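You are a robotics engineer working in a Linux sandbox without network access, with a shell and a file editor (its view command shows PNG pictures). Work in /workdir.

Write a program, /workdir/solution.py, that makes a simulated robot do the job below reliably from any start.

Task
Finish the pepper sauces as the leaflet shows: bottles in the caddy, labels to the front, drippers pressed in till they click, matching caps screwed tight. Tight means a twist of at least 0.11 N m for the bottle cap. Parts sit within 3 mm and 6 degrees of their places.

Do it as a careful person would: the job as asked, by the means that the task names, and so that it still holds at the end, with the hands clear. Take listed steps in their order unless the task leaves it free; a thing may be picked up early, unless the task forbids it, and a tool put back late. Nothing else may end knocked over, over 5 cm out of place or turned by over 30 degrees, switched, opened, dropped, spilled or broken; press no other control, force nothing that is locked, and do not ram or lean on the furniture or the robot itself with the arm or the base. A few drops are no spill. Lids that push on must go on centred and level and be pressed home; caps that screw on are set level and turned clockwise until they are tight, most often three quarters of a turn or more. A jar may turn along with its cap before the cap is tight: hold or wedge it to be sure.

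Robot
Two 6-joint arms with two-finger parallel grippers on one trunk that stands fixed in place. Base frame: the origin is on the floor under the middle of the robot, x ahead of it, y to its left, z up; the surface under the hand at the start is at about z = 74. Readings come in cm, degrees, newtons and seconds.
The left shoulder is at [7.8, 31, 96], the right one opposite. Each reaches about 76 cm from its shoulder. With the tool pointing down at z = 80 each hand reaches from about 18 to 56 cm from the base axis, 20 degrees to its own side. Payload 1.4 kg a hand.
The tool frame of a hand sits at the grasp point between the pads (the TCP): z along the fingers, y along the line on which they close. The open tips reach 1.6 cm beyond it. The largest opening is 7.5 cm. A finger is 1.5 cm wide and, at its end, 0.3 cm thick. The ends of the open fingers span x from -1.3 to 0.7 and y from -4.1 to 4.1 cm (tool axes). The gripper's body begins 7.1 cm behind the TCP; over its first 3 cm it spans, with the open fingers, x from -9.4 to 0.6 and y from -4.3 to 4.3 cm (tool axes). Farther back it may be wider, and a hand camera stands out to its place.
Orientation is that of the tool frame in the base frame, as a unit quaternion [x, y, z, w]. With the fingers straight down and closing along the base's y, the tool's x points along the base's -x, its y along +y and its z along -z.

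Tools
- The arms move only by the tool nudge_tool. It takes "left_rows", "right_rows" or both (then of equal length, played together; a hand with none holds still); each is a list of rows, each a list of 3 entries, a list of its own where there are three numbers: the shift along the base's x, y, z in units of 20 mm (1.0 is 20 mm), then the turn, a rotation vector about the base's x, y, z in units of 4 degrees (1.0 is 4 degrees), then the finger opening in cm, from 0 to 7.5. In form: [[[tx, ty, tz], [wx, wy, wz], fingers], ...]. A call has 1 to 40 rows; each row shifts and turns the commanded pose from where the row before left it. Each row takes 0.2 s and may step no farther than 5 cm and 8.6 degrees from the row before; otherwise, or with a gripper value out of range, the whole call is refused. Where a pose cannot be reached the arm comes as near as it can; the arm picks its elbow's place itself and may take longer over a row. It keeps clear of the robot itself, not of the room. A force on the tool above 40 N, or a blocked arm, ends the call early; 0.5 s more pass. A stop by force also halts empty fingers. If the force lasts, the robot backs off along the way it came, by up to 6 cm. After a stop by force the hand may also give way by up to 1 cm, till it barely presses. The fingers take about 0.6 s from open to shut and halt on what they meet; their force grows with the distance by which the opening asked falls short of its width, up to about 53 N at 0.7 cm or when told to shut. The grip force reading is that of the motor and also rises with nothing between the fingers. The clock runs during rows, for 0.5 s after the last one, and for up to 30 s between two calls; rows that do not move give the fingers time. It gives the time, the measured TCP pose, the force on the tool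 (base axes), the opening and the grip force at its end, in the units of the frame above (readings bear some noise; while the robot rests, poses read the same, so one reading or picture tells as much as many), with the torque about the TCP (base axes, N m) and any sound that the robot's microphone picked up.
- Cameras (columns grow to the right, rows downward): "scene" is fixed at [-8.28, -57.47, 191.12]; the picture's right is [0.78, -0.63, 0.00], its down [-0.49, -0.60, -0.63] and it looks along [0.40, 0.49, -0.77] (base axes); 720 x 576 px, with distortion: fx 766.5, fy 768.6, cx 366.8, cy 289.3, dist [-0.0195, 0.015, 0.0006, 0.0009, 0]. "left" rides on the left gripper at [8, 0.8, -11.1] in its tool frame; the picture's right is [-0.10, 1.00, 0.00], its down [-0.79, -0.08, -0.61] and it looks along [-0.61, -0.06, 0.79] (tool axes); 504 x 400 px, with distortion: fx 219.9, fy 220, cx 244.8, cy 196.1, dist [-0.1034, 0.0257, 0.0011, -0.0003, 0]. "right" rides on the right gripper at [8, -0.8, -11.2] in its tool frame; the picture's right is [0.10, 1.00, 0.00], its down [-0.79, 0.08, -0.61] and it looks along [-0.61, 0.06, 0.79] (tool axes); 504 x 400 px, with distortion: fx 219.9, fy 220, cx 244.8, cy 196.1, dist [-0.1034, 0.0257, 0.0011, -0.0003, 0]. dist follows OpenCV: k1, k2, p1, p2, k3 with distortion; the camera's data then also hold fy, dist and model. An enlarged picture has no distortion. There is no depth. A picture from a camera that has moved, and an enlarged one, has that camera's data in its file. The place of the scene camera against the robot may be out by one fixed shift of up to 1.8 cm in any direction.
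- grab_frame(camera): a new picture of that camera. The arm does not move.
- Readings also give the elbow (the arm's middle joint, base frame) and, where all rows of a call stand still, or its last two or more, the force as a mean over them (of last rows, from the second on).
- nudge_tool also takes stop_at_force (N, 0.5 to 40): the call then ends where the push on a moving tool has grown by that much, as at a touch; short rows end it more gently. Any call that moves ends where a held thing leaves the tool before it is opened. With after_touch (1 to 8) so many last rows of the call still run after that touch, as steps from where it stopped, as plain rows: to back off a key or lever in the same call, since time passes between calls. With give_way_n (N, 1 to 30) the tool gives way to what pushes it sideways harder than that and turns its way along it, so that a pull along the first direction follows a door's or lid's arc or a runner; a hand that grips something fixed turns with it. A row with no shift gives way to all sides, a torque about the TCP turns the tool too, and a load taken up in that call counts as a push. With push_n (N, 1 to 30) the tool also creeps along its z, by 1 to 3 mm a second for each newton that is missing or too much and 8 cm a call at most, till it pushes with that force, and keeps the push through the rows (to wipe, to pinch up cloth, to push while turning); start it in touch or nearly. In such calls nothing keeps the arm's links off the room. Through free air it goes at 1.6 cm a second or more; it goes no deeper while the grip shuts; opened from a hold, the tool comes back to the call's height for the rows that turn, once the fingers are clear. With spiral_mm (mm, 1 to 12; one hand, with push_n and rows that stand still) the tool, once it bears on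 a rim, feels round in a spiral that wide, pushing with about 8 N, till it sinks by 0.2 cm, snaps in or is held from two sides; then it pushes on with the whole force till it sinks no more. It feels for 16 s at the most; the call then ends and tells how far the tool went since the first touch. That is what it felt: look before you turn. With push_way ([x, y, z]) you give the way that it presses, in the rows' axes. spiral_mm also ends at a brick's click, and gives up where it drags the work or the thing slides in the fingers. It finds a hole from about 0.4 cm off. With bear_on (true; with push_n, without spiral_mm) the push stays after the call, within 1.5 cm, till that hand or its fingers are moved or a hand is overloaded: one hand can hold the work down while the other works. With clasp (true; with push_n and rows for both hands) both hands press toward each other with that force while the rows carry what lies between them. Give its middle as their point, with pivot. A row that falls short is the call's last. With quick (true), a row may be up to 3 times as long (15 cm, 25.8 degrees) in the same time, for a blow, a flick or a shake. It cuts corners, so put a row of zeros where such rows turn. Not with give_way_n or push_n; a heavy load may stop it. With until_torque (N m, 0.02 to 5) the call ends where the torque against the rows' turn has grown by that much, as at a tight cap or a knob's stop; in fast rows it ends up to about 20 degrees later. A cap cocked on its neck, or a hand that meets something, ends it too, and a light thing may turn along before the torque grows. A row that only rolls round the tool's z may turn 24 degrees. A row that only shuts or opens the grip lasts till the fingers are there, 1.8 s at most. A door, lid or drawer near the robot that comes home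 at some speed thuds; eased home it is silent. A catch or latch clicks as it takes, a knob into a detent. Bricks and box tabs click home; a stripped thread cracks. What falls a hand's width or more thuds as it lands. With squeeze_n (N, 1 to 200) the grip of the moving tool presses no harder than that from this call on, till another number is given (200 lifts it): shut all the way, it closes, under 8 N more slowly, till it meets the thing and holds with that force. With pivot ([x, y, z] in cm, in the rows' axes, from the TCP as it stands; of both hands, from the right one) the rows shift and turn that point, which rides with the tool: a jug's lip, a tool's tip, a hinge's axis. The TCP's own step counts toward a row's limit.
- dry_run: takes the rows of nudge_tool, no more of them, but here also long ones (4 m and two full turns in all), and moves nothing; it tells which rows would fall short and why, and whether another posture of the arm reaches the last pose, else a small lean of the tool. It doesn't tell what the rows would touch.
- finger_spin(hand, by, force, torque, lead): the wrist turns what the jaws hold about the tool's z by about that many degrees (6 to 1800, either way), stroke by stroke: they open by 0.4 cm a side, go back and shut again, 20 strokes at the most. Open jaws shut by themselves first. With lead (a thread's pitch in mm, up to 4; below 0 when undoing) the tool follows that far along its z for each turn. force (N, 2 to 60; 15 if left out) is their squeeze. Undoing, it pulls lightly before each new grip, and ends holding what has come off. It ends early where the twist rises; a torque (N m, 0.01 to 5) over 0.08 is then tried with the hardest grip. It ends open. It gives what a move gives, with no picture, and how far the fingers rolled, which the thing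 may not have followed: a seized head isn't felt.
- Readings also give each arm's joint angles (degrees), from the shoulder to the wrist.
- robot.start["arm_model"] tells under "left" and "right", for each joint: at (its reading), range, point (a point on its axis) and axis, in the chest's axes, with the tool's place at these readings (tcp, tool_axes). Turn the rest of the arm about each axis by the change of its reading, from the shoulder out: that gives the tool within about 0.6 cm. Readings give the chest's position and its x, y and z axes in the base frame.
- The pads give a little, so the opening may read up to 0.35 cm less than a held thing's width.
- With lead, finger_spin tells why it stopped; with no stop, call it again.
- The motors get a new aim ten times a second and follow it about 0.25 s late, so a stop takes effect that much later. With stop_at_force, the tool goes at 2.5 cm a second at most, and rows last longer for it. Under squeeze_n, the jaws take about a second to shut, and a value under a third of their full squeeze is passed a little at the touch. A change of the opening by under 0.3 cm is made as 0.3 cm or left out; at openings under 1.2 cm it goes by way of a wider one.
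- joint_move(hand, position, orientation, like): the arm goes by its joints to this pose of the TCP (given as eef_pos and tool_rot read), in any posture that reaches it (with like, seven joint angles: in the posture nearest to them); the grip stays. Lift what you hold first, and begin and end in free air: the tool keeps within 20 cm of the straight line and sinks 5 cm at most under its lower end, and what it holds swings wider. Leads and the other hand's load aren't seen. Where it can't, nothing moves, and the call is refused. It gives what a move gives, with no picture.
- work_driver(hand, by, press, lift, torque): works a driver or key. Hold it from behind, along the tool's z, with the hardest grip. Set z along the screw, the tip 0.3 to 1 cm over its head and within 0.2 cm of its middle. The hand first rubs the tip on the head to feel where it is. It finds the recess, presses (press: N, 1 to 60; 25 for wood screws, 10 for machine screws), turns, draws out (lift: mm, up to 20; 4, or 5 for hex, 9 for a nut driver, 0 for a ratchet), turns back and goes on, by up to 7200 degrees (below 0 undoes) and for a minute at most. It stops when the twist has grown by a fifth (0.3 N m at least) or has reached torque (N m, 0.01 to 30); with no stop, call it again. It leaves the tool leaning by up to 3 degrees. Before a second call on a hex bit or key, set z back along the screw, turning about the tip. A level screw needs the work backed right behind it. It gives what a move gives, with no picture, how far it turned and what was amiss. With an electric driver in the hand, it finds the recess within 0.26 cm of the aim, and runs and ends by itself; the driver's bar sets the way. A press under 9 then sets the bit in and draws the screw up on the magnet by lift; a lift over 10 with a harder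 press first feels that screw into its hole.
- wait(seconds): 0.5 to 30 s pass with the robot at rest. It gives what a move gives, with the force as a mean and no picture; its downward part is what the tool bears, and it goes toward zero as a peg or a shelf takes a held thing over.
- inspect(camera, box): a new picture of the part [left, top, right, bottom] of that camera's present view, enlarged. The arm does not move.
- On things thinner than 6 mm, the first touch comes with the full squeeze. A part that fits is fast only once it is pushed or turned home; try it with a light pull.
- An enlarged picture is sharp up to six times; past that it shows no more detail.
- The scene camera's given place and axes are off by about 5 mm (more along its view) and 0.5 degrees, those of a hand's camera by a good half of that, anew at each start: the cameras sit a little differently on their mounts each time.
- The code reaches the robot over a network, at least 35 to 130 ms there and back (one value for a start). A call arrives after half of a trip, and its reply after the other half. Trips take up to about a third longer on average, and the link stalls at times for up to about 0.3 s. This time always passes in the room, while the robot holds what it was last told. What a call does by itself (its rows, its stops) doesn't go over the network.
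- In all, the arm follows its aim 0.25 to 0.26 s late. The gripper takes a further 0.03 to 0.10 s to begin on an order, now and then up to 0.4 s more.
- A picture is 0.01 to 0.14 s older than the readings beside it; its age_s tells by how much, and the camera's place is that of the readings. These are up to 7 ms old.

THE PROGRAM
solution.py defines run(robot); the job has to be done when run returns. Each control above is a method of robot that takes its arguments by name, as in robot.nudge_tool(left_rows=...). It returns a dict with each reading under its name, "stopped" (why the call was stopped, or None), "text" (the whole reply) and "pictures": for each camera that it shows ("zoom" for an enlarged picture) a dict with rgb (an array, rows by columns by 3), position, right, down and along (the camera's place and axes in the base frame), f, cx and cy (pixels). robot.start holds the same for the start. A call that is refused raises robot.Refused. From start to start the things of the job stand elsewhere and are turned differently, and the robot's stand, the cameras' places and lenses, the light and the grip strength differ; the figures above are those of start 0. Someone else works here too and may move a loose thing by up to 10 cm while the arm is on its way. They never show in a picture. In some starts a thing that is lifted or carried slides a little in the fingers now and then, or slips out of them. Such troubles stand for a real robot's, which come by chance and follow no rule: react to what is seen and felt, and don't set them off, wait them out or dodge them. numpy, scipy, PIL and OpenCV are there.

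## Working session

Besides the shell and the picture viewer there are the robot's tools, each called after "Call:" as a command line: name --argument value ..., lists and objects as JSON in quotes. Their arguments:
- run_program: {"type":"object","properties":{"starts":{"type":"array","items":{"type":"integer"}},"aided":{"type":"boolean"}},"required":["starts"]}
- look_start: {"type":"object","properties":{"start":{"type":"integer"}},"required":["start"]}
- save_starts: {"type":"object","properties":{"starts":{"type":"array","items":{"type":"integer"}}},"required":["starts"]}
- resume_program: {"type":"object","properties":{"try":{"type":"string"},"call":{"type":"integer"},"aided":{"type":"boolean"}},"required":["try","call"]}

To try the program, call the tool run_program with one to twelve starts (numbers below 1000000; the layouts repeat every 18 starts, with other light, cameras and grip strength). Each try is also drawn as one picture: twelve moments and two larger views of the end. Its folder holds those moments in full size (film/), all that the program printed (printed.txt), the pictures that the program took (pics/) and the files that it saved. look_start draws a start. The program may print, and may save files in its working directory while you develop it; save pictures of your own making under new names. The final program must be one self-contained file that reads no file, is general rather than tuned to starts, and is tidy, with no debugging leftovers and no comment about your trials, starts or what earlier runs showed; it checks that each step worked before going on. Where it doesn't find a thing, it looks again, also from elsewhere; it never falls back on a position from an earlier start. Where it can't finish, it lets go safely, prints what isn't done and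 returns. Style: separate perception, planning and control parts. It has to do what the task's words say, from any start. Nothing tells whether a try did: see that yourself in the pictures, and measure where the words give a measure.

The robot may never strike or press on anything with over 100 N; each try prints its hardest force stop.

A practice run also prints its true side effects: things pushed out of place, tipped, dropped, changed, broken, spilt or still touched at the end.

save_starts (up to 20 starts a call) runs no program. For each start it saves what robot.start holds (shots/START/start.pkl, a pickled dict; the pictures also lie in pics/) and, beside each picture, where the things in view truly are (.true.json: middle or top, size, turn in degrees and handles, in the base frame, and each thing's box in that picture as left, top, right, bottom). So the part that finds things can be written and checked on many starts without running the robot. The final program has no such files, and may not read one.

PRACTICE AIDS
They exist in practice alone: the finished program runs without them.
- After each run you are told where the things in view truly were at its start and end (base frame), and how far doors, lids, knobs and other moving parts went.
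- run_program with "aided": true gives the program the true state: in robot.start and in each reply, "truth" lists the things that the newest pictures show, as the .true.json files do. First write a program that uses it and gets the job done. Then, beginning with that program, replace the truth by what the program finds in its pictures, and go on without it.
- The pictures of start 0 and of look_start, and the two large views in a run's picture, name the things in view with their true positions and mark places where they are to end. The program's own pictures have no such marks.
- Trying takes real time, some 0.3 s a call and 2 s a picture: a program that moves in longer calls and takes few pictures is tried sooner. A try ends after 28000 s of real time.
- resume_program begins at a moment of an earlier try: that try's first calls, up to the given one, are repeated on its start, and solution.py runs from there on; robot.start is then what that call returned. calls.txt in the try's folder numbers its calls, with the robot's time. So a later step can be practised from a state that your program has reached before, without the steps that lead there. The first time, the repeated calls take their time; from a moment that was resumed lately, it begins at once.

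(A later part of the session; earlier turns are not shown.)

```bash
cd /workdir/dev; cat src/f_job.py
```

```text
# ======================================================================================
# The job: handling the parts, step by step
# ======================================================================================

TIGHT = 0.2         # N m beyond what the arm's own friction reads: nearly twice what the task asks for
COCKED, RUN_IN = 200, 630       # a cap that resists before the first of these turns is cocked; by the second it is due to


class Job(Crew):

    def __init__(self, robot):
        super().__init__(robot)
        self.refused = robot.Refused
        self.home = self.bench = None       # where the caddy stood at first, and where it is worked on

    # ---- taking and leaving ----

    def approach(self, arm, thing, grip, grasp):
        """Bring the open fingers round a thing, looking on the way, and shut them."""
        arm.opening, faced = grip.opening, thing.shape is BOTTLE and thing.front is not None
        self.planner.failed.append(thing.pose @ grasp)
        self.move(arm, thing.pose @ grasp @ pose([0, 0, -grip.stops[0]]))
        self.look(arm, thing.base, 3)
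        if np.isinf(self.planner.approach_cost(arm, thing, grip, thing.pose @ grasp)):
            raise Trouble(f"the {thing.name} stands elsewhere than planned for")
        for back in grip.stops[1:]:
            arm.reach(thing.pose @ grasp @ pose([0, 0, -back]), across=0.12, height=0.2 if back < 1 else 0.4, free=back > 0)
            if thing.period or back > 2:
                self.look(arm, thing.base)
            if not thing.period and back < 3 and not self.close_up(arm, thing):
                raise Moved(thing.base)
        arm.reach(thing.pose @ grasp, across=0.12, height=0.18, tries=4, free=thing.shape is not DRIPPER)
        if faced and thing.front is None:
            raise Trouble(f"the {thing.name} has been turned")
        if abs(arm.grip(0, grip.squeeze) - grip.width) > 0.4:
            raise Trouble(f"the fingers missed the {thing.name}")
        self.planner.failed.pop()

    def pick(self, arm, thing, grasp):
        self.approach(arm, thing, GRIPS[thing.shape], grasp)
        thing.put(thing.pose, arm)
        arm.load, arm.snapped = thing, False
        arm.line(shifted(arm.pose, 2 * UP), 0.5)
        self.feel_load(arm)

    def feel_load(self, arm, view=None):
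        """Make sure that the load is still held, and see how it lies in the hand."""
        if not arm.holding:
            raise Trouble(f"the {arm.load.name} slipped out")
        if not self.close_up(arm, arm.load, view):
            raise Trouble(f"the {arm.load.name} has shifted in the hand")

    def let_go(self, arm, opening, back):
        arm.relax()
        arm.grip(opening)
        arm.load = None
        self.withdraw(arm, back)

    def withdraw(self, arm, back):
        """Draw back along the fingers, swinging them forward if the arm cannot rise so far."""
        for swing in (0, 8, 16, 24):
            target = arm.pose @ pose(rotation=turn([0, -swing, 0])) @ pose([0, 0, -back])
            if arm.kinematics.margin(arm.solve(target)) > 0:
                break
        arm.line(target, 1.5)

    def put_down(self, arm, frame):
        """Stand the load on the table; with no pose for that, lay it on a free spot as it is held."""
        thing = arm.load
        if frame is None:
            spot = place_of(self.planner.free_spots(arm, thing.shape, thing.pose, 1)[0])
            self.move(arm, hand_pose(spot + 10 * UP, arm.kinematics.radial(spot), 15))
            arm.line(shifted(arm.pose, -10 * UP), 0.4, free=False, stop_at_force=10)
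            thing.forget()
        else:
            self.move(arm, shifted(frame, 2.5 * UP) @ inv(thing.local))
            self.feel_load(arm)
            arm.reach(shifted(frame, UP) @ inv(thing.local), across=0.3)
            arm.line(shifted(frame, -0.8 * UP) @ inv(thing.local), 0.3, free=False, stop_at_force=10)
            arm.relax()
            thing.put(levelled(thing.pose, thing.shape.middle))
        self.let_go(arm, GRIPS[thing.shape].opening, GRIPS[thing.shape].stops[0])

    def empty_hands(self, keep=None):
        for arm in self.arms:
            if arm.load not in (None, keep):
                self.put_down(arm, self.planner.stopover(arm))

    def fetch(self, thing, holder, seat):
        """Get a thing into a hand that can set it in its seat, which is a function of the labels read.
        Gives the arm and the seat, turned to suit it."""
        self.empty_hands(keep=thing)
        self.bring_caddy_near()
        for _ in range(5):
            if thing.carrier not in self.arms:
                if thing.period:
                    self.read_front(thing)
                choice = self.planner.grasp(thing, holder, seat())
                if choice is None:
                    self.space.widen()
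                    raise Trouble(f"the {thing.name} cannot be grasped")
                self.pick(choice[1], thing, choice[2])
            arm = thing.carrier
            chosen = self.planner.seating(arm, holder, seat())
            if chosen is not None:
                return arm, chosen
            if thing.shape is DRIPPER:
                break
            self.put_down(arm, self.planner.stopover(arm, holder, seat()))
        raise Trouble(f"the {thing.name} cannot be brought to its place")

    # ---- the caddy ----

    def slide(self, target):
        """Slide the empty caddy over the table to a pose; tells whether there is a grip for that."""
        caddy, choice = self.scene.caddy, self.planner.slide_grip(target)
        if choice is None:
            return False
        arm, grip, grasp = choice
        self.approach(arm, caddy, grip, grasp)
        self.home = caddy.pose if self.home is None else self.home
        held = inv(arm.pose) @ caddy.pose
        target = shifted(target, (caddy.pose - target)[2, 3] * UP)
        length = 6 * misfit(target, caddy.pose)
        path = arm.solve(glide(caddy.pose, target, np.arange(0.7, length + 1, 0.7) / length) @ inv(held))
        with self.escorting(arm, held):
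            arm.follow([arm.joints, *path[~np.isnan(path.cumsum(0)[:, 0])]], free=False)
        self.let_go(arm, grip.opening, grip.stops[0])
        self.look(arm, caddy, 3)
        return True

    @contextlib.contextmanager
    def escorting(self, arm, held):
        """However the moves within end, the caddy has gone along, lying at `held` from the hand."""
        try:
            yield
        finally:
            frame = arm.pose @ held
            self.scene.caddy.put(upright(place_of(frame), yaw_of(frame), self.scene.caddy.pose[2, 3]))

    def bring_caddy_near(self):
        caddy = self.scene.caddy
        if not self.scene.riders(caddy) and (self.bench is None or misfit(self.bench, caddy.pose) > 0.6):
            self.empty_hands()
            for spot in itertools.islice(self.planner.caddy_spots(), 40):
                if misfit(spot, caddy.pose) < 0.2 or self.slide(spot):
                    break
            self.bench = caddy.pose

    def put_caddy_back(self):
        caddy = self.scene.caddy
        for _ in range(5):
            left, cargo = misfit(self.home, caddy.pose), [thing for thing in self.scene.things if thing.base is caddy]
            choice = self.planner.shove(caddy.pose, self.home, left - 0.2, cargo) if left > 0.75 else None
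            if choice is None:
                break
            arm, arm.opening, tool, motion = choice
            self.move(arm, caddy.pose @ tool @ STANDOFF)
            self.look(arm, caddy, 3)
            arm.reach(caddy.pose @ inv(motion[1]) @ tool, across=0.4, height=0.3)
            with self.escorting(arm, inv(tool)):
                arm.push(caddy.pose @ motion @ tool)
            arm.relax()
            arm.line(arm.pose @ STANDOFF, 1.5)
            self.look(arm, caddy, 3)
        if misfit(self.home, caddy.pose) > 0.9:
            raise Trouble("the caddy is not back in its place")

    # ---- the three steps of the leaflet ----

    def see_seat(self, arm, holder):
        """Measure the held thing and what is to take it; a bottle's neck in the same picture."""
        thing = arm.load
        if holder is self.scene.caddy:
            self.feel_load(arm)
            self.look(arm, holder)
        else:
            view = arm.view(np.vstack([apply(holder.pose, NECK.corners), apply(thing.pose, thing.shape.corners)]), 0.5)
            self.feel_load(arm, view)
            if not self.close_up(arm, holder, view):
                raise Moved(self.scene.caddy)

    def hover(self, arm, holder, entry, height, across):
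        """Bring the held thing to where the shoulder alone will lower it to `entry`, a pose on the holder.
        Tells whether a picture then bears that out."""
        thing = arm.load

        def aim():
            point = apply(thing.local, thing.shape.bottom)
            return shifted(holder.pose @ entry, -arm.arc(point) * height) @ inv(thing.local), point

        way = arm.arc(aim()[1])
        arm.reach(*aim(), across=across, height=0.3, tries=10, way=way)
        self.see_seat(arm, holder)
        miss = arm.miss(*aim())
        return norm(miss[:2] + way[:2] * miss[2]) < 0.12

    @staticmethod
    def has_entered(thing, holder, entry):
        return (thing.pose - holder.pose @ entry)[2, 3] < -0.35 and apart(thing.pose, holder.pose @ entry) < 0.8

    def insert(self, arm, holder, entry, depth, heights):
        """Lower the held thing to `depth` below `entry`, the pose on the holder at which it goes in, hovering at
        some heights first. A camera is least sure of distance, so if it catches it is tried nearer and farther."""
        thing = arm.load
        self.move(arm, shifted(holder.pose @ entry, (heights[0] + 0.7) * UP) @ inv(thing.local))
        self.look(arm, self.scene.caddy, 3)
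        self.hover(arm, holder, entry, heights[0], 0.25)
        self.hover(arm, holder, entry, heights[1], 0.12)
        ahead = about_z(heading_of(arm.pose) - yaw_of(holder.pose))[:, 0]
        for nudge in (0, 0, -0.15, 0.15):
            any(self.hover(arm, holder, shifted(entry, nudge * ahead), heights[2], 0.07) for _ in range(3))
            point = apply(thing.local, thing.shape.bottom)
            arm.sink((thing.pose - holder.pose @ entry)[2, 3] + depth, point)
            arm.relax()
            self.see_seat(arm, holder)
            if self.has_entered(thing, holder, entry) or (arm.snapped and thing.shape is DRIPPER):
                return
            arm.jog(arm.dip(-0.6, point))
        raise Trouble(f"the {thing.name} does not go into its place")

    def check_seated(self, thing, arm):
        """Make sure by sight, if need be from elsewhere, that a part sits where it belongs."""
        tried = []
        for _ in range(3):
            if arm is None or tried:
                arm = self.visit(thing, tried=tried)
            view = arm.view(apply(thing.pose, thing.shape.corners), 2.5)
            tried.append(view.eye)
            if thing.shape is not BOTTLE:
                self.close_up(arm, thing.carrier, view)
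            if self.close_up(arm, thing, view) and abs((thing.local - thing.seat)[2, 3]) < 0.9:
                return
        raise Trouble(f"the {thing.name} does not sit in its place")

    def set_bottle(self, colour):
        caddy, bottle, arm = self.scene.caddy, self.scene.bottles[colour], None
        if bottle.carrier is not caddy:
            arm, seat = self.fetch(bottle, caddy, lambda: self.scene.pocket(colour))
            self.insert(arm, caddy, shifted(seat, (CADDY_TOP - POCKET_FLOOR) * UP), 1.1, (1.6, 1.0, 0.6))
            arm.line(shifted(caddy.pose @ seat, -1.2 * UP) @ inv(bottle.local), 0.4, free=False, stop_at_force=10)
            self.feel_load(arm)
            if (bottle.pose - caddy.pose @ seat)[2, 3] > 0.9:
                raise Trouble(f"the {bottle.name} sticks in its pocket")
            bottle.sit(caddy, seat)
            self.let_go(arm, 5.4, 8)
            self.look(arm, caddy)
        self.check_seated(bottle, arm)

    def set_dripper(self, colour):
        scene, bottle, seat, arm = self.scene, self.scene.bottles[colour], pose(BOTTLE_TOP * UP), None
        begun = scene.riders(bottle) + [thing for thing in scene.drippers if thing.carrier in self.arms]
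        spare = [thing for thing in scene.drippers if thing.known and thing.carrier in (scene.rest, None)]
        if not begun + spare:
            raise Trouble("no dripper is left")
        dripper = begun[0] if begun else min(spare, key=lambda thing: (self.planner.grasp(thing, bottle, seat) or [np.inf])[0])
        if dripper.carrier is not bottle:
            arm, seat = self.fetch(dripper, bottle, lambda: seat)
            try:
                self.insert(arm, bottle, shifted(seat, PLUG * UP), PLUG, (1.8, 0.9, 0.45))
                if not arm.press(place_of(dripper.local)):
                    raise Trouble("the dripper did not click")
            finally:
                if arm.snapped:     # pulling at it now would lift the bottle
                    dripper.sit(bottle, seat)
                    self.let_go(arm, GRIPS[DRIPPER].opening, 4)
        self.check_seated(dripper, arm)

    def set_cap(self, colour):
        bottle, cap = self.scene.bottles[colour], self.scene.caps[colour]
        if cap.carrier is not bottle:
            arm, seat = self.fetch(cap, bottle, lambda: pose(CAP_LOOSE * UP))
            depth = BOTTLE_TOP + FLANGE - CAP_LOOSE
            try:
                self.insert(arm, bottle, shifted(seat, depth * UP), depth, (1.9, 1.15, 0.5))
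            finally:
                if self.has_entered(cap, bottle, shifted(seat, depth * UP)):    # its thread may have caught
                    cap.sit(bottle, seat)
                    self.let_go(arm, GRIPS[CAP].opening, 4)
        self.check_seated(cap, self.tighten(cap))

    def tighten(self, cap):
        """Turn a cap clockwise, stroke by stroke, till it resists. Gives the arm that did."""
        choice, grip = self.planner.stroke(cap), GRIPS[CAP]
        if choice is None:
            raise Trouble(f"the {cap.name} is out of reach for turning")
        arm, tilt, headings = choice
        first, middle, last = headings[[0, len(headings) // 2, -1]]

        def at(heading, swing=0, back=0):
            return hand_pose(apply(cap.pose, grip.point), heading, tilt + swing) @ pose([0, 0, -back])

        def centre(*where):
            arm.reach(at(*where), across=0.15)
            if not self.close_up(arm, cap):
                raise Moved(self.scene.caddy)
            return apply(cap.pose, grip.point)

        arm.opening = grip.opening
        self.move(arm, at(middle, 15, 6))
        self.look(arm, self.scene.caddy, 3)
        centre(middle, 15, 3.5)
        centre(middle)
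        centre(first)
        idle = np.interp(np.arange(len(headings)), *arm.sweep(at(headings)))
        drift, resisted = centre(last), 0
        for stroke in range(1300 // int(first - last)):
            point = centre(first)
            drift = drift - point if stroke == 0 else drift
            arm.reach(at(first), across=0.1)
            if abs(arm.grip(0, grip.squeeze) - grip.width) > 0.4:
                raise Trouble(f"the fingers missed the {cap.name}")
            steps, twists = arm.sweep(shifted(at(headings), np.linspace(-0.7 * UP, drift - 0.7 * UP, len(headings))), idle, TIGHT)
            cap.turned += first - headings[steps[-1]]
            arm.relax()
            arm.grip(grip.opening)
            resisted = resisted + 1 if twists[-1] >= TIGHT else 0
            if resisted > (cap.turned < RUN_IN):
                break
        arm.line(at(middle))
        self.withdraw(arm, 4)
        if not resisted or cap.turned < COCKED:
            raise Trouble(f"the {cap.name} " + ("sits cocked" if resisted else "does not get tight"))
        cap.sit(cap.carrier, pose(CAP_TIGHT * UP))
        return arm

    # ---- seeing it through ----

    def back_off(self, arm):
        """Get a hand, with what it still holds, clear of the things round it."""
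        arm.relax()
        if arm.load is not None and not arm.holding:
            arm.load.forget()
            arm.load = None
        if arm.load is None and arm.opening == 0:
            arm.grip(min(max(arm.width + 1.6, 4), OPEN))
        for _ in range(3):
            if self.space.clearance(arm, arm.joints[None], arm.width, arm.load)[0] > 1.2 and arm.pose[2, 3] > TABLE + 5:
                break
            if arm.load is None:
                self.withdraw(arm, 3.5)
            else:
                arm.line(shifted(arm.pose, 2.5 * UP), 1.0)

    def recover(self, trouble):
        """Get the hands clear after a step that failed, and forget where a thing was that has got away."""
        for arm in self.arms:
            self.back_off(arm)
        if isinstance(trouble, Moved):
            self.find_again(trouble.thing)

    def attempt(self, *steps):
        """Do some steps, and start them over if one fails. Tells whether they are done."""
        for _ in range(6):
            try:
                for step in steps:
                    step()
                return True
            except (Trouble, self.refused) as trouble:
                print("Starting over:", trouble)
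                with contextlib.suppress(Trouble, self.refused):
                    self.recover(trouble)
        return False

    def finish(self):
        self.empty_hands()
        for arm in self.arms:
            self.park(arm)

    def assemble(self):
        """Go through the leaflet's steps, each for all three sauces. Gives what is not done."""
        stages = {"set the {} bottle in the caddy": self.set_bottle, "press a dripper into the {} bottle": self.set_dripper,
                  "screw the {} cap tight": self.set_cap}
        undone = [text.format(colour) for text in stages for colour in COLOURS]
        if self.attempt(self.survey):
            for text, step in stages.items():
                parts = self.scene.caps if step == self.set_cap else self.scene.bottles
                colours = sorted(COLOURS, key=lambda colour: self.planner.remoteness(parts[colour]) if parts[colour].known else 0)
                for colour in colours * 2:
                    if text.format(colour) in undone and self.attempt(self.search, functools.partial(step, colour)):
                        undone.remove(text.format(colour))
                if any(text.format(colour) in undone for colour in COLOURS):
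                    break
        return undone

    def do(self):
        """Gives the steps that are not done."""
        undone = self.assemble()
        self.attempt(self.empty_hands)
        if self.home is not None and not self.attempt(self.search, self.put_caddy_back):
            undone.append("put the caddy back")
        if not self.attempt(self.finish):
            undone.append("take the hands clear")
        return undone


def run(robot):
    undone = Job(robot).do()
    print("Not done: " + "; ".join(undone) if undone else "The pepper sauces are finished.")
```

```bash
cd /workdir/dev; cat src/c_planning.py src/c_tasks.py
```

```text
# ======================================================================================
# Planning: what the arms can reach, and ways that keep clear of things
# ======================================================================================

JOINTS = [0, 1, 3, 4, 5, 6]     # the arm model lists a seventh joint, which is fixed
SHOULDER, ELBOW = 1, 2
SPILL = 30.0                    # how far an open bottle may lean


class Kinematics:
    """One arm's joints, built from the robot's own model."""

    def __init__(self, model, chest):
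        self.rest = np.array(model["at"])[JOINTS]
        self.low, self.high = np.array(model["range"], float)[JOINTS].T
        self.low[ELBOW] += 10       # a nearly straight elbow is of no use
        self.points = apply(chest, np.array(model["point"])[JOINTS])
        axes = np.array(model["axis"])[JOINTS] @ chest[:3, :3].T
        self.axes = axes / norm(axes, axis=1, keepdims=True)
        self.tool = chest @ pose(model["tcp"], Rotation.from_matrix(np.array(model["tool_axes"]).T).as_matrix())
        self.shoulder = self.points[0]

    def forward(self, joints):
        """The tool's pose, its shift and turn per degree of each joint, and the joints' places."""
        spins = turn(self.axes * (joints - self.rest)[..., None])
        links = pose(self.points - (spins @ self.points[..., None])[..., 0], spins)
        for k in range(1, 6):
            links[..., k, :, :] = links[..., k - 1, :, :] @ links[..., k, :, :]
        axes, points = ((links[..., :3, :3] @ own[..., None])[..., 0] for own in (self.axes, self.points))
        points, tool = points + place_of(links), links[..., -1, :, :] @ self.tool
        shifts = np.radians(np.cross(axes, place_of(tool)[..., None, :] - points))
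        return tool, np.concatenate([shifts, axes], -1).swapaxes(-1, -2), points

    def radial(self, point):
        return bearing(point - self.shoulder)

    def distance(self, point):
        return norm((point - self.shoulder)[..., :2], axis=-1)

    def twist(self, tool):
        """The hand's heading, counted from the way out from the shoulder."""
        return wrap(heading_of(tool) - self.radial(place_of(tool)))

    def inverse(self, target, joints=None, slack=0.002):
        """Joints for poses. They are not numbers where a pose is missed by more than `slack` cm, or ten times as many degrees."""
        if joints is None:
            joints = np.tile(self.rest, (*target.shape[:-2], 1))
            joints[..., 0] += self.axes[0, 2] * (self.radial(place_of(target)) - self.radial(place_of(self.tool)))
            joints[..., 5] += self.axes[5, 2] * (self.twist(target) - self.twist(self.tool))
        scale = np.array([1, 1, 1, 0.1, 0.1, 0.1])
        for _ in range(20):
            tool, jacobian, _ = self.forward(joints)
            error = scale * np.concatenate([place_of(target - tool), turn_of(target @ inv(tool))], -1)
            miss = norm(error, axis=-1, keepdims=True)
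            if miss.max() < 0.002:
                break
            back = jacobian.swapaxes(-1, -2) * scale
            pull = (back @ error[..., None])[..., 0]
            back = back * np.where(pull > 0, joints < self.high, joints > self.low)[..., None]
            step = np.linalg.solve(back @ back.swapaxes(-1, -2) + 2e-5 * np.eye(6), back @ error[..., None])[..., 0]
            joints = np.clip(joints + step * 25 / np.maximum(np.abs(step).max(-1, keepdims=True), 25), self.low, self.high)
        return np.where(miss < slack, joints, np.nan)

    def margin(self, joints):
        """Degrees left to the nearest joint limit."""
        return np.nan_to_num(np.minimum(joints - self.low, self.high - joints).min(-1), nan=-90.0)

    def straight(self, start, target, step=2.5):
        """Poses along a straight way with gentle ends. The heading turns the way round that the wrist allows."""
        swing = self.twist(target) - self.twist(start) + wrap(self.radial(place_of(target)) - self.radial(place_of(start)))
        shift, lean = place_of(target - start), turn_of(about_z(-swing) @ target[:3, :3] @ start[:3, :3].T)
        count = int(1.4 * max(norm(shift) / step, np.hypot(swing, norm(lean)) / 7.0)) + 1
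        share = np.arange(1, count + 1) / count
        share -= 0.4 * np.sin(2 * np.pi * share) / (2 * np.pi)
        return pose(place_of(start) + np.outer(share, shift),
                    about_z(swing * share) @ turn(np.outer(share, lean)) @ start[:3, :3])


def box(low, high, frame=np.eye(4)):
    return inv(frame @ pose(np.add(low, high) / 2)), np.subtract(high, low) / 2


class Space:
    """The room that an arm has: between the parts, the robot, the parked other arm and the unsurveyed surroundings."""

    def __init__(self, scene, arms):
        self.scene, self.arms = scene, arms
        self.fixed = [box((-99, -47, 0), (15, 47, 85))]
        self.fixed += [box(arm.kinematics.shoulder + [-6, -6, -20], arm.kinematics.shoulder + [6, 6, 9]) for arm in arms]
        self.bounds, self.taken, self.leeway = [], np.zeros((0, 3)), 0.0

    def fence(self):
        """Keep the arms to the stretch of table that the parts take up: beyond it stand the leaflets and other things."""
        scene, self.bounds = self.scene, []
        corners = apply(scene.caddy.pose, CADDY.foot) - [1.5, 0, 0]
        self.taken = np.vstack([self.taken, corners, *(place_of(thing.pose) for thing in scene.loose())])
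        for low, high, beside, gap, lean in ((0, 99, 2, 7.0, 20.0), (-99, 5, 4, 4.3, 8.0), (-99, 15, 12, 4.3, 8.0)):
            own = self.taken[(self.taken[:, 1] > low - beside) & (self.taken[:, 1] < high + beside)]
            foot = pose((own[:, 0].max(initial=40) + gap + self.leeway, 0, TABLE), turn([0, lean, 0]))
            self.bounds.append(box((0, low, 0), (40, high, 27), foot))
        self.bounds.append(box((15, max(self.taken[:, 1].max() + 14, 44), 0), (99, 199, 110)))
        self.bounds.append(box((15, -199, 0), (99, min(self.taken[:, 1].min() - 11, -39), 110)))

    def widen(self):
        """Venture a little farther out, where the fence leaves no way to do the job."""
        self.leeway = min(self.leeway + 1.0, 3.0)
        self.fence()

    def clearance(self, arm, joints, opening, load=None, ignore=()):
        """The least gap to anything, for each of some postures. The fingers may come close to the table."""
        boxes = self.fixed + self.bounds
        for thing in self.scene.things:
            if thing.known and thing not in ignore and thing.base is not load:
                boxes += [box(loft.rings.min((0, 1)), loft.rings.max((0, 1)), thing.pose) for loft in thing.shape.solids]
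        tools, balls = arm.balls(joints)
        cloud = apply(tools, hand_shape(round(opening, 1)).cloud)
        gaps = np.minimum(cloud[..., 2].min(1) + 2, (balls[..., 2] - balls[..., 3]).min(1)) - TABLE
        if load is not None:
            cloud = np.concatenate([cloud, apply(tools @ load.local, load.shape.cloud)], 1)
            gaps = np.minimum(gaps, SPILL - tilt_of(tools @ load.local) if load.shape is BOTTLE else np.inf)
        points = np.concatenate([balls[..., :3], cloud], 1).astype(np.float32)
        radii = np.r_[balls[0, :, 3], np.zeros(cloud.shape[1])]
        for frame, half in boxes:
            out = np.abs(apply(frame, points)) - half
            gaps = np.minimum(gaps, (norm(np.maximum(out, 0), axis=-1) + np.minimum(out.max(-1), 0) - radii).min(1))
        other = self.arms[arm is self.arms[0]]
        theirs = other.balls(other.solve(other.parking))[1]
        between = norm(balls[:, :, None, :3] - theirs[:, :3], axis=-1) - balls[:, :, None, 3] - theirs[:, 3]
        return np.minimum(gaps, between.min((1, 2)) - 2)

    def cost(self, arm, tools, opening, load=None, ignore=()):
        """How awkward each of some hand poses is; infinite where it is out of reach or blocked."""
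        flat = tools.reshape(-1, 4, 4)
        joints, cost = arm.solve(flat), np.full(len(flat), np.inf)
        margin = arm.kinematics.margin(joints)
        good = margin > 2
        if good.any():
            gaps = self.clearance(arm, joints[good], opening, load, ignore)
            cramped = np.maximum(2.0 - gaps, 0) ** 2 + 4 * np.maximum(1 - margin[good] / 15, 0) ** 2
            cost[good] = np.where(gaps > 0.25, cramped, np.inf)
        return cost.reshape(tools.shape[:-2])

    @staticmethod
    def detours(kinematics, start, target):
        """Poses along ways from one pose to another: straight, then going up and in toward the shoulder more and more."""
        ends = np.array([start, target])
        reach = kinematics.distance(place_of(ends))[:, None]
        yield kinematics.straight(start, target)
        for rise, pull in sorted(grid([0, 4, 8, 12, 17], [0, 4, 9, 15]).tolist(), key=sum):
            inward = (kinematics.shoulder - place_of(ends)) * [1, 1, 0] / reach * np.clip(reach - 30, 0, pull)
            stops = start, *shifted(ends, inward + np.outer(ends[:, 2, 3].max() + rise - ends[:, 2, 3], UP)), target
            yield np.concatenate([kinematics.straight(a, b) for a, b in zip(stops, stops[1:])])

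    @staticmethod
    def escapes(kinematics, start, goal, gaps):
        """Ways by the joints alone that leave both ends farther and farther, each time to where there is most room."""
        steps = np.random.default_rng(0).normal(0, (4, 7, 9, 9, 6, 6), (120, 6))
        out, back = [start], [goal]
        for _ in range(5):
            for leg in (out, back):
                ways = np.linspace(leg[-1], np.clip(leg[-1] + steps, kinematics.low + 3, kinematics.high - 3), 5)[1:]
                room = gaps(ways.reshape(-1, 6)).reshape(4, -1)
                leg += list(ways[:, np.argmax(3 * np.minimum(room.min(0), 2) + np.minimum(room[-1], 10))])
            between = np.linspace(out[-1], back[-1], int(np.abs(out[-1] - back[-1]).max() / 3.5) + 2)
            yield np.vstack([out, between, back[::-1]])

    def way(self, arm, target):
        """Joints along a clear way to a pose; or None."""
        gaps = functools.partial(self.clearance, arm, opening=arm.width if arm.load else max(arm.width, arm.opening), load=arm.load)
        goal, best = arm.solve(target), (-np.inf, None)
        if np.isnan(goal).any():
            return None
        wanted = min(3.0, gaps(np.array([arm.joints, goal])).min() - 0.15)
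        enough = min(wanted - 0.5, 0.8)
        for paths, bar in ((map(arm.solve, self.detours(arm.kinematics, arm.pose, target)), wanted),
                           (self.escapes(arm.kinematics, arm.joints, goal, gaps), enough)):
            while best[0] < bar and (path := next(paths, None)) is not None:
                if not np.isnan(path).any():
                    best = max(best, (gaps(path).min(), path), key=lambda choice: choice[0])
        return best[1] if best[0] >= enough else None


class Grip:
    """The ways to take a kind of thing: hand poses in its frame, by tilt and by heading.

    They bring the tool's point `pad` to the thing's `point`. `stops` are how far back along the
    fingers the hand halts to look on its way in.
    """

    def __init__(self, point, headings, tilts, ease, opening, squeeze, width, stops, pad=(0, 0, 0), rise=0.0):
        tilt, heading = np.meshgrid(np.array(tilts, float), np.array(headings, float), indexing="ij")
        place = np.multiply.outer(rise * np.sin(np.radians(tilt)), UP) + point
        self.poses = hand_pose(place, heading, tilt) @ pose(-np.array(pad, float))
        self.point, self.awkward = np.array(point, float), ((tilt - ease[0]) / ease[1]) ** 2
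        self.opening, self.squeeze, self.width, self.stops = opening, squeeze, width, stops


SQUARE, ROUND = range(0, 360, 90), range(0, 360, 15)
GRIPS = {
    BOTTLE: Grip((0, 0, 6.8), SQUARE, (7, 15, 25, 35, 45), (15, 18), 6.6, 30, 3.97, (9, 4.5, 1.5)),
    CAP: Grip((0, 0, 2.3), ROUND, (0, 10, 20, 30, 40), (5, 22), 5.2, 25, 2.87, (7, 3.5, 0)),
    DRIPPER: Grip((0, 0, 0.55), ROUND, (0, 6, 12, 18, 24, 30), (0, 12), 3.6, 30, 1.85, (6, 2.5, 0.6, 0), (0.05, 0, 1.2), 0.58),
}
WALL_GRIPS = [Grip((side * POCKET_PITCH / 2, 0, 3.7), (90, 270), (10, 20, 28, 36), (20, 25), 5.5, 25, 3.36, (9, 5, 2.5), (-0.3, 0, 0))
              for side in (-1, 1)]
HOVER = 4.0         # how far above its seat a held thing is first brought
SIGHTS = np.array([(0, 0, 15), (0, 0, 24), (3, 12, 20), (3, -12, 20), (3, 20, 24), (3, -20, 24)], float)

# Two fingertips against a side of the caddy, too low to tip it, steer it along a gentle arc. A push is given
# by the way that the fingers face, the slant of the motion from that, and the turn for each cm.
PUSHES = np.vstack([grid((90, 270), range(-24, 25, 8), np.arange(-3.5, 4, 0.5)), grid((0, 180), (-8, 0, 8), [0])])
ARCS = np.stack([np.linalg.matrix_power(pose(about_z(PUSHES[:, 0] + PUSHES[:, 1])[..., 0], about_z(PUSHES[:, 2])), length)
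                 for length in range(24)], 1)
STANDOFF = pose([-2, 0, -6])    # from where the fingers come in to push


def least(costs):
    """The index of the least of the costs, or None if they are all infinite."""
    return np.unravel_index(np.argmin(costs), costs.shape) if np.isfinite(costs).any() else None


class Planner:
    """Chooses grasps, places and points of view."""

    def __init__(self, scene, space, arms):
        self.scene, self.space, self.arms = scene, space, arms
        self.failed = []        # grasps that did not come off

    def vantage(self, arm, thing, faces=False, tried=()):
        """The cost and the hand pose of a good view of a thing, or of those of its faces that are still in doubt."""
        middle = apply(thing.pose, thing.shape.middle)
        twist, tilt, sight = grid(range(-120, 121, 30), (0, 15, 30, 45), range(len(SIGHTS))).T
        sights = SIGHTS[sight.astype(int)] * (1.2 if thing.shape.radius > 7 else 1)
        tools = hand_pose(middle, arm.kinematics.radial(middle) + twist, tilt) @ pose(-sights)
        eyes = place_of(tools @ arm.mount)
        cost = norm(sights, axis=1) / 10 + np.abs(twist) / 120 + np.abs(tilt - 15) / 30
        sight_lines = np.linspace(middle, eyes, 30)
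        for shape, frame in self.scene.around(thing, thing.pose)[len(self.scene.riders(thing)):]:
            cost += 3 * (shape.depth(apply(inv(frame), sight_lines)) > -1.5).any(0)
        for eye in tried:
            cost += 4 * (norm(eyes - eye, axis=1) < 7)
        for side in np.flatnonzero(faces & (thing.faces > -0.5)):
            facing = (eyes - middle) @ self.scene.face_points(thing, side)[1] / norm(eyes - middle, axis=1)
            cost -= 6 * np.clip((facing - 0.2) / 0.15, 0, 1)
        cost += self.space.cost(arm, tools, OPEN, arm.load)
        cost += 5 * (tools[:, 2, 3] < TABLE + 14)
        return cost.min(), tools[cost.argmin()]

    def remoteness(self, thing):
        return min(arm.kinematics.distance(place_of(thing.pose)) for arm in self.arms)

    def approach_cost(self, arm, thing, grip, tools):
        """What it costs to bring the open fingers in to each of some grasps."""
        stops = np.stack([tools @ pose([0, 0, -back]) for back in {0, *grip.stops}])
        costs = self.space.cost(arm, stops, grip.opening, ignore=(thing, thing.carrier))
        again = sum(4 * (apart(tools, tool) < 2) * (norm(turn_of(tools @ inv(tool)), axis=-1) < 20) for tool in self.failed)
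        return costs.max(0) + costs.mean(0) + again

    def pick_cost(self, arm, thing, grip):
        tools = thing.pose @ grip.poses
        lifted = self.space.cost(arm, shifted(tools, 2 * UP), grip.opening, ignore=(thing, thing.carrier))
        return self.approach_cost(arm, thing, grip, tools) + lifted + grip.awkward

    def place_cost(self, arm, thing, tools, holder=None):
        stops = np.stack([tools, shifted(tools, HOVER * UP), tools @ pose([0, 0, -3])])
        return self.space.cost(arm, stops, GRIPS[thing.shape].width + 1.4, ignore=(thing, holder)).sum(0)

    def onward_cost(self, arm, thing, holder, seat):
        """For each grasp, what it costs to set the thing in its seat, if that is known."""
        if seat is None:
            return np.zeros((1, 1))
        cost = self.place_cost(arm, thing, holder.pose @ seat @ GRIPS[thing.shape].poses, holder)
        return cost if thing.period else cost.min(1, keepdims=True)

    def grasp(self, thing, holder, seat):
        """The arm and the grasp that take a thing to its seat, or else to a stopover, with their cost."""
        grip, choices = GRIPS[thing.shape], []
        for arm in self.arms:
            cost = self.pick_cost(arm, thing, grip)
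            if np.isfinite(cost).any():
                cost = cost + np.minimum(self.onward_cost(arm, thing, holder, seat), np.inf if thing.shape is DRIPPER else 12)
            if np.isfinite(cost).any():
                choices.append((cost.min(), arm, grip.poses[least(cost)]))
        return min(choices, key=lambda choice: choice[0], default=None)

    def seating(self, arm, holder, seat):
        """The seat of a held thing, turned to suit the arm if the thing is round; None if the arm cannot serve it."""
        if seat is None:
            return None
        thing = arm.load
        seats = seat @ spun(np.array([0] if thing.period else ROUND))
        cost = self.place_cost(arm, thing, holder.pose @ seats @ inv(thing.local), holder)
        if cost.min() > 12:
            return None
        return seats[np.argmin(cost + np.abs(arm.kinematics.twist(holder.pose @ seats @ inv(thing.local))) / 90)]

    def free_spots(self, arm, shape, near, count):
        """Poses on open table within the stretch that the parts take up, the nearest first."""
        low, high = self.space.taken.min(0), self.space.taken.max(0)
        spots = upright(grid(np.arange(self.scene.near_edge + 5, high[0], 3), np.arange(low[1], high[1], 3)))
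        reach = np.min([arm.kinematics.distance(place_of(spots)) for arm in self.arms], 0)
        awkward = apart(spots, near) / 10 + np.maximum(np.abs(reach - 34) - 6, 0) + 2 * np.maximum(7 - self.scene.gap(shape, spots), 0)
        awkward += np.maximum(arm.kinematics.distance(place_of(spots)) - 44, 0)
        return spots[np.argsort(awkward)[:count]]

    def stopover(self, arm, holder=None, seat=None):
        """Where to set a held thing down, so that it can be taken anew for its seat, or so that more of its sides show."""
        thing, grip = arm.load, GRIPS[arm.load.shape]
        spots = self.free_spots(arm, thing.shape, thing.pose if seat is None else holder.pose @ seat, 14)
        frames = shifted(spots[:, None] @ spun(np.arange(0, 360, 20)), -thing.shape.bottom)
        cost = self.place_cost(arm, thing, frames @ inv(thing.local)) + np.arange(len(spots))[:, None] / 10
        for side in np.flatnonzero(thing.faces > -0.5) if thing.period and thing.front is None else ():
            away = yaw_of(frames) + side * thing.period - 90 - arm.kinematics.radial(place_of(frames))
            cost += 4 * np.clip(np.cos(np.radians(away)), -0.2, 0.4)
        if seat is not None:
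            onward = [np.full(cost.shape, 20.0)]
            for other in self.arms:
                ahead = self.onward_cost(other, thing, holder, seat) + grip.awkward
                for index in np.argsort(ahead.ravel())[:3]:
                    tools = frames @ grip.poses.reshape(-1, 4, 4)[index]
                    onward.append(ahead.ravel()[index] + self.approach_cost(other, thing, grip, tools))
            cost = cost + np.min(onward, 0)
        return None if least(cost) is None else frames[least(cost)]

    def strain(self, frames):
        """How far the pockets of a caddy at each of some poses lie beyond the easy reach of the arms:
        of the nearer one, of the one on the drippers' side, and of the other."""
        pockets = apply(frames, grid([-POCKET_PITCH, 0, POCKET_PITCH], [0], [0]))
        main, other = (arm.kinematics.distance(pockets)
                       for arm in sorted(self.arms, key=lambda arm: arm.kinematics.distance(place_of(self.scene.rest.pose))))
        beyond = np.stack([(np.minimum(main, other) - 42) / 4, (main - 45) / 4, (other - 52) / 6, (28 - main) / 3])
        return (np.maximum(beyond, 0) ** 2).sum(0).max(-1)

    def caddy_spots(self):
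        """Poses to which the caddy can slide, to be worked on with ease, and from which it can be pushed back; the best first."""
        scene, caddy = self.scene, self.scene.caddy
        moves = grid(np.arange(-21, 7, 1.5), np.arange(-18, 19, 1.5), range(-70, 71, 10))
        spots = shifted(caddy.pose @ spun(moves[:, 2]), moves * [1, 1, 0])
        astray = misfit(spots, caddy.pose) > 0.65
        cost = self.strain(spots) + np.abs(moves) @ [0.06, 0.06, 0.03] + 1.5 * moves.any(1) + 2 * astray
        cost += 0.5 * np.maximum(5 - scene.gap(CADDY, spots, [caddy]), 0)
        cost += 10 * moves.any(1) * np.maximum(scene.near_edge + 1.5 - apply(spots, CADDY.foot)[..., 0].min(1), 0)
        parts = [thing for thing in scene.things if thing is not scene.rest]
        for index in np.argsort(cost):
            if self.is_clear(glide(caddy.pose, spots[index], np.linspace(0, 1, 16)), [caddy]):
                if not astray[index] or self.shove(shifted(spots[index], [-1.5, 0, 0]), caddy.pose, 0.45, parts):
                    yield spots[index]

    def is_clear(self, path, ignore):
        gaps = self.scene.gap(CADDY, path, ignore)
        return gaps.min() > min(2.0, gaps[0] - 0.3)

    def escort_cost(self, arm, tools, opening, path, ignore):
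        """For each of some hand poses on the caddy, what it costs to come in to it, go along a path with the caddy and leave."""
        along = path[np.linspace(0, len(path) - 1, 4).astype(int), None] @ tools.reshape(-1, 4, 4)
        stops = np.stack([*along, *(along[[0, -1]] @ STANDOFF)])
        return self.space.cost(arm, stops, opening, ignore=ignore).sum(0).reshape(tools.shape[:-2])

    def slide_grip(self, target):
        """The arm, the grip and the grasp with which to slide the empty caddy to a pose; or None."""
        caddy, choices = self.scene.caddy, []
        for arm, grip in itertools.product(self.arms, WALL_GRIPS):
            cost = grip.awkward + self.approach_cost(arm, caddy, grip, caddy.pose @ grip.poses)
            cost = cost + self.escort_cost(arm, grip.poses, grip.opening, glide(caddy.pose, target, np.linspace(0, 1, 4)), [caddy])
            if least(cost) is not None:
                choices.append((cost.min(), arm, grip, grip.poses[least(cost)]))
        return min(choices, key=lambda choice: choice[0])[1:] if choices else None

    def shove(self, start, goal, tolerance, ignore):
        """The push that takes the caddy from one pose to within a misfit of another: the arm, its opening,
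        the hand's pose on the caddy, and the caddy's motion; or None."""
        left = misfit(start @ ARCS, goal)
        cost = np.where(left < tolerance, left + apart(start @ ARCS, goal) / 10 + np.abs(PUSHES[:, 1:2]) / 150, np.inf)
        for way in np.argsort(cost.min(1))[:min(np.isfinite(cost).any(1).sum(), 12)]:
            side, motion = PUSHES[way, 0], ARCS[way, :max(cost[way].argmin(), 1) + 1]
            depth, opening = (CADDY.foot[:, 1].max(), 7.0) if side % 180 else (CADDY.foot[:, 0].max(), 5.0)
            feet = apply(start @ motion, CADDY.foot)[..., 0].min(1)
            if self.is_clear(start @ motion, ignore) and feet.min() > min(self.scene.near_edge + 1, feet[0] - 0.2):
                tools = spun(side) @ hand_pose([-depth, 0, 2.3], 0, np.array([41, 46, 51])) @ pose([0.35, 0, -FINGERTIP])
                costs = np.array([self.escort_cost(arm, tools, opening, start @ motion, ignore) for arm in self.arms])
                if least(costs) is not None:
                    return self.arms[least(costs)[0]], opening, tools[least(costs)[1]], motion
        return None

    def stroke(self, cap):
        """The arm, its tilt, and the headings along an easy clockwise stroke on a cap; or None."""
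        point, choices = apply(cap.pose, GRIPS[CAP].point), []
        for arm, tilt in itertools.product(self.arms, (0, 10, 20, 30)):
            headings = arm.kinematics.radial(point) + np.arange(96, -97, -12)
            tools = hand_pose(point, headings, tilt)
            stops = np.stack([tools, shifted(tools, UP / 2), hand_pose(point, headings, tilt + 15) @ pose([0, 0, -6])])
            cost = self.space.cost(arm, stops, GRIPS[CAP].opening, ignore=(cap.carrier, *self.scene.riders(cap.carrier)))
            for first, last in itertools.combinations(range(len(headings)), 2):
                if 4 <= last - first <= 11:
                    effort = cost[:2, first:last + 1].max() + cost[2, (first + last) // 2] / 2 + 30 / (last - first) + tilt / 10
                    choices.append((effort + abs(first + last - 16) / 20 + arm.kinematics.distance(point) / 20,
                                    arm, tilt, np.arange(headings[first], headings[last] - 1, -4)))
        best = min(choices, key=lambda choice: choice[0])
        return best[1:] if np.isfinite(best[0]) else None
```

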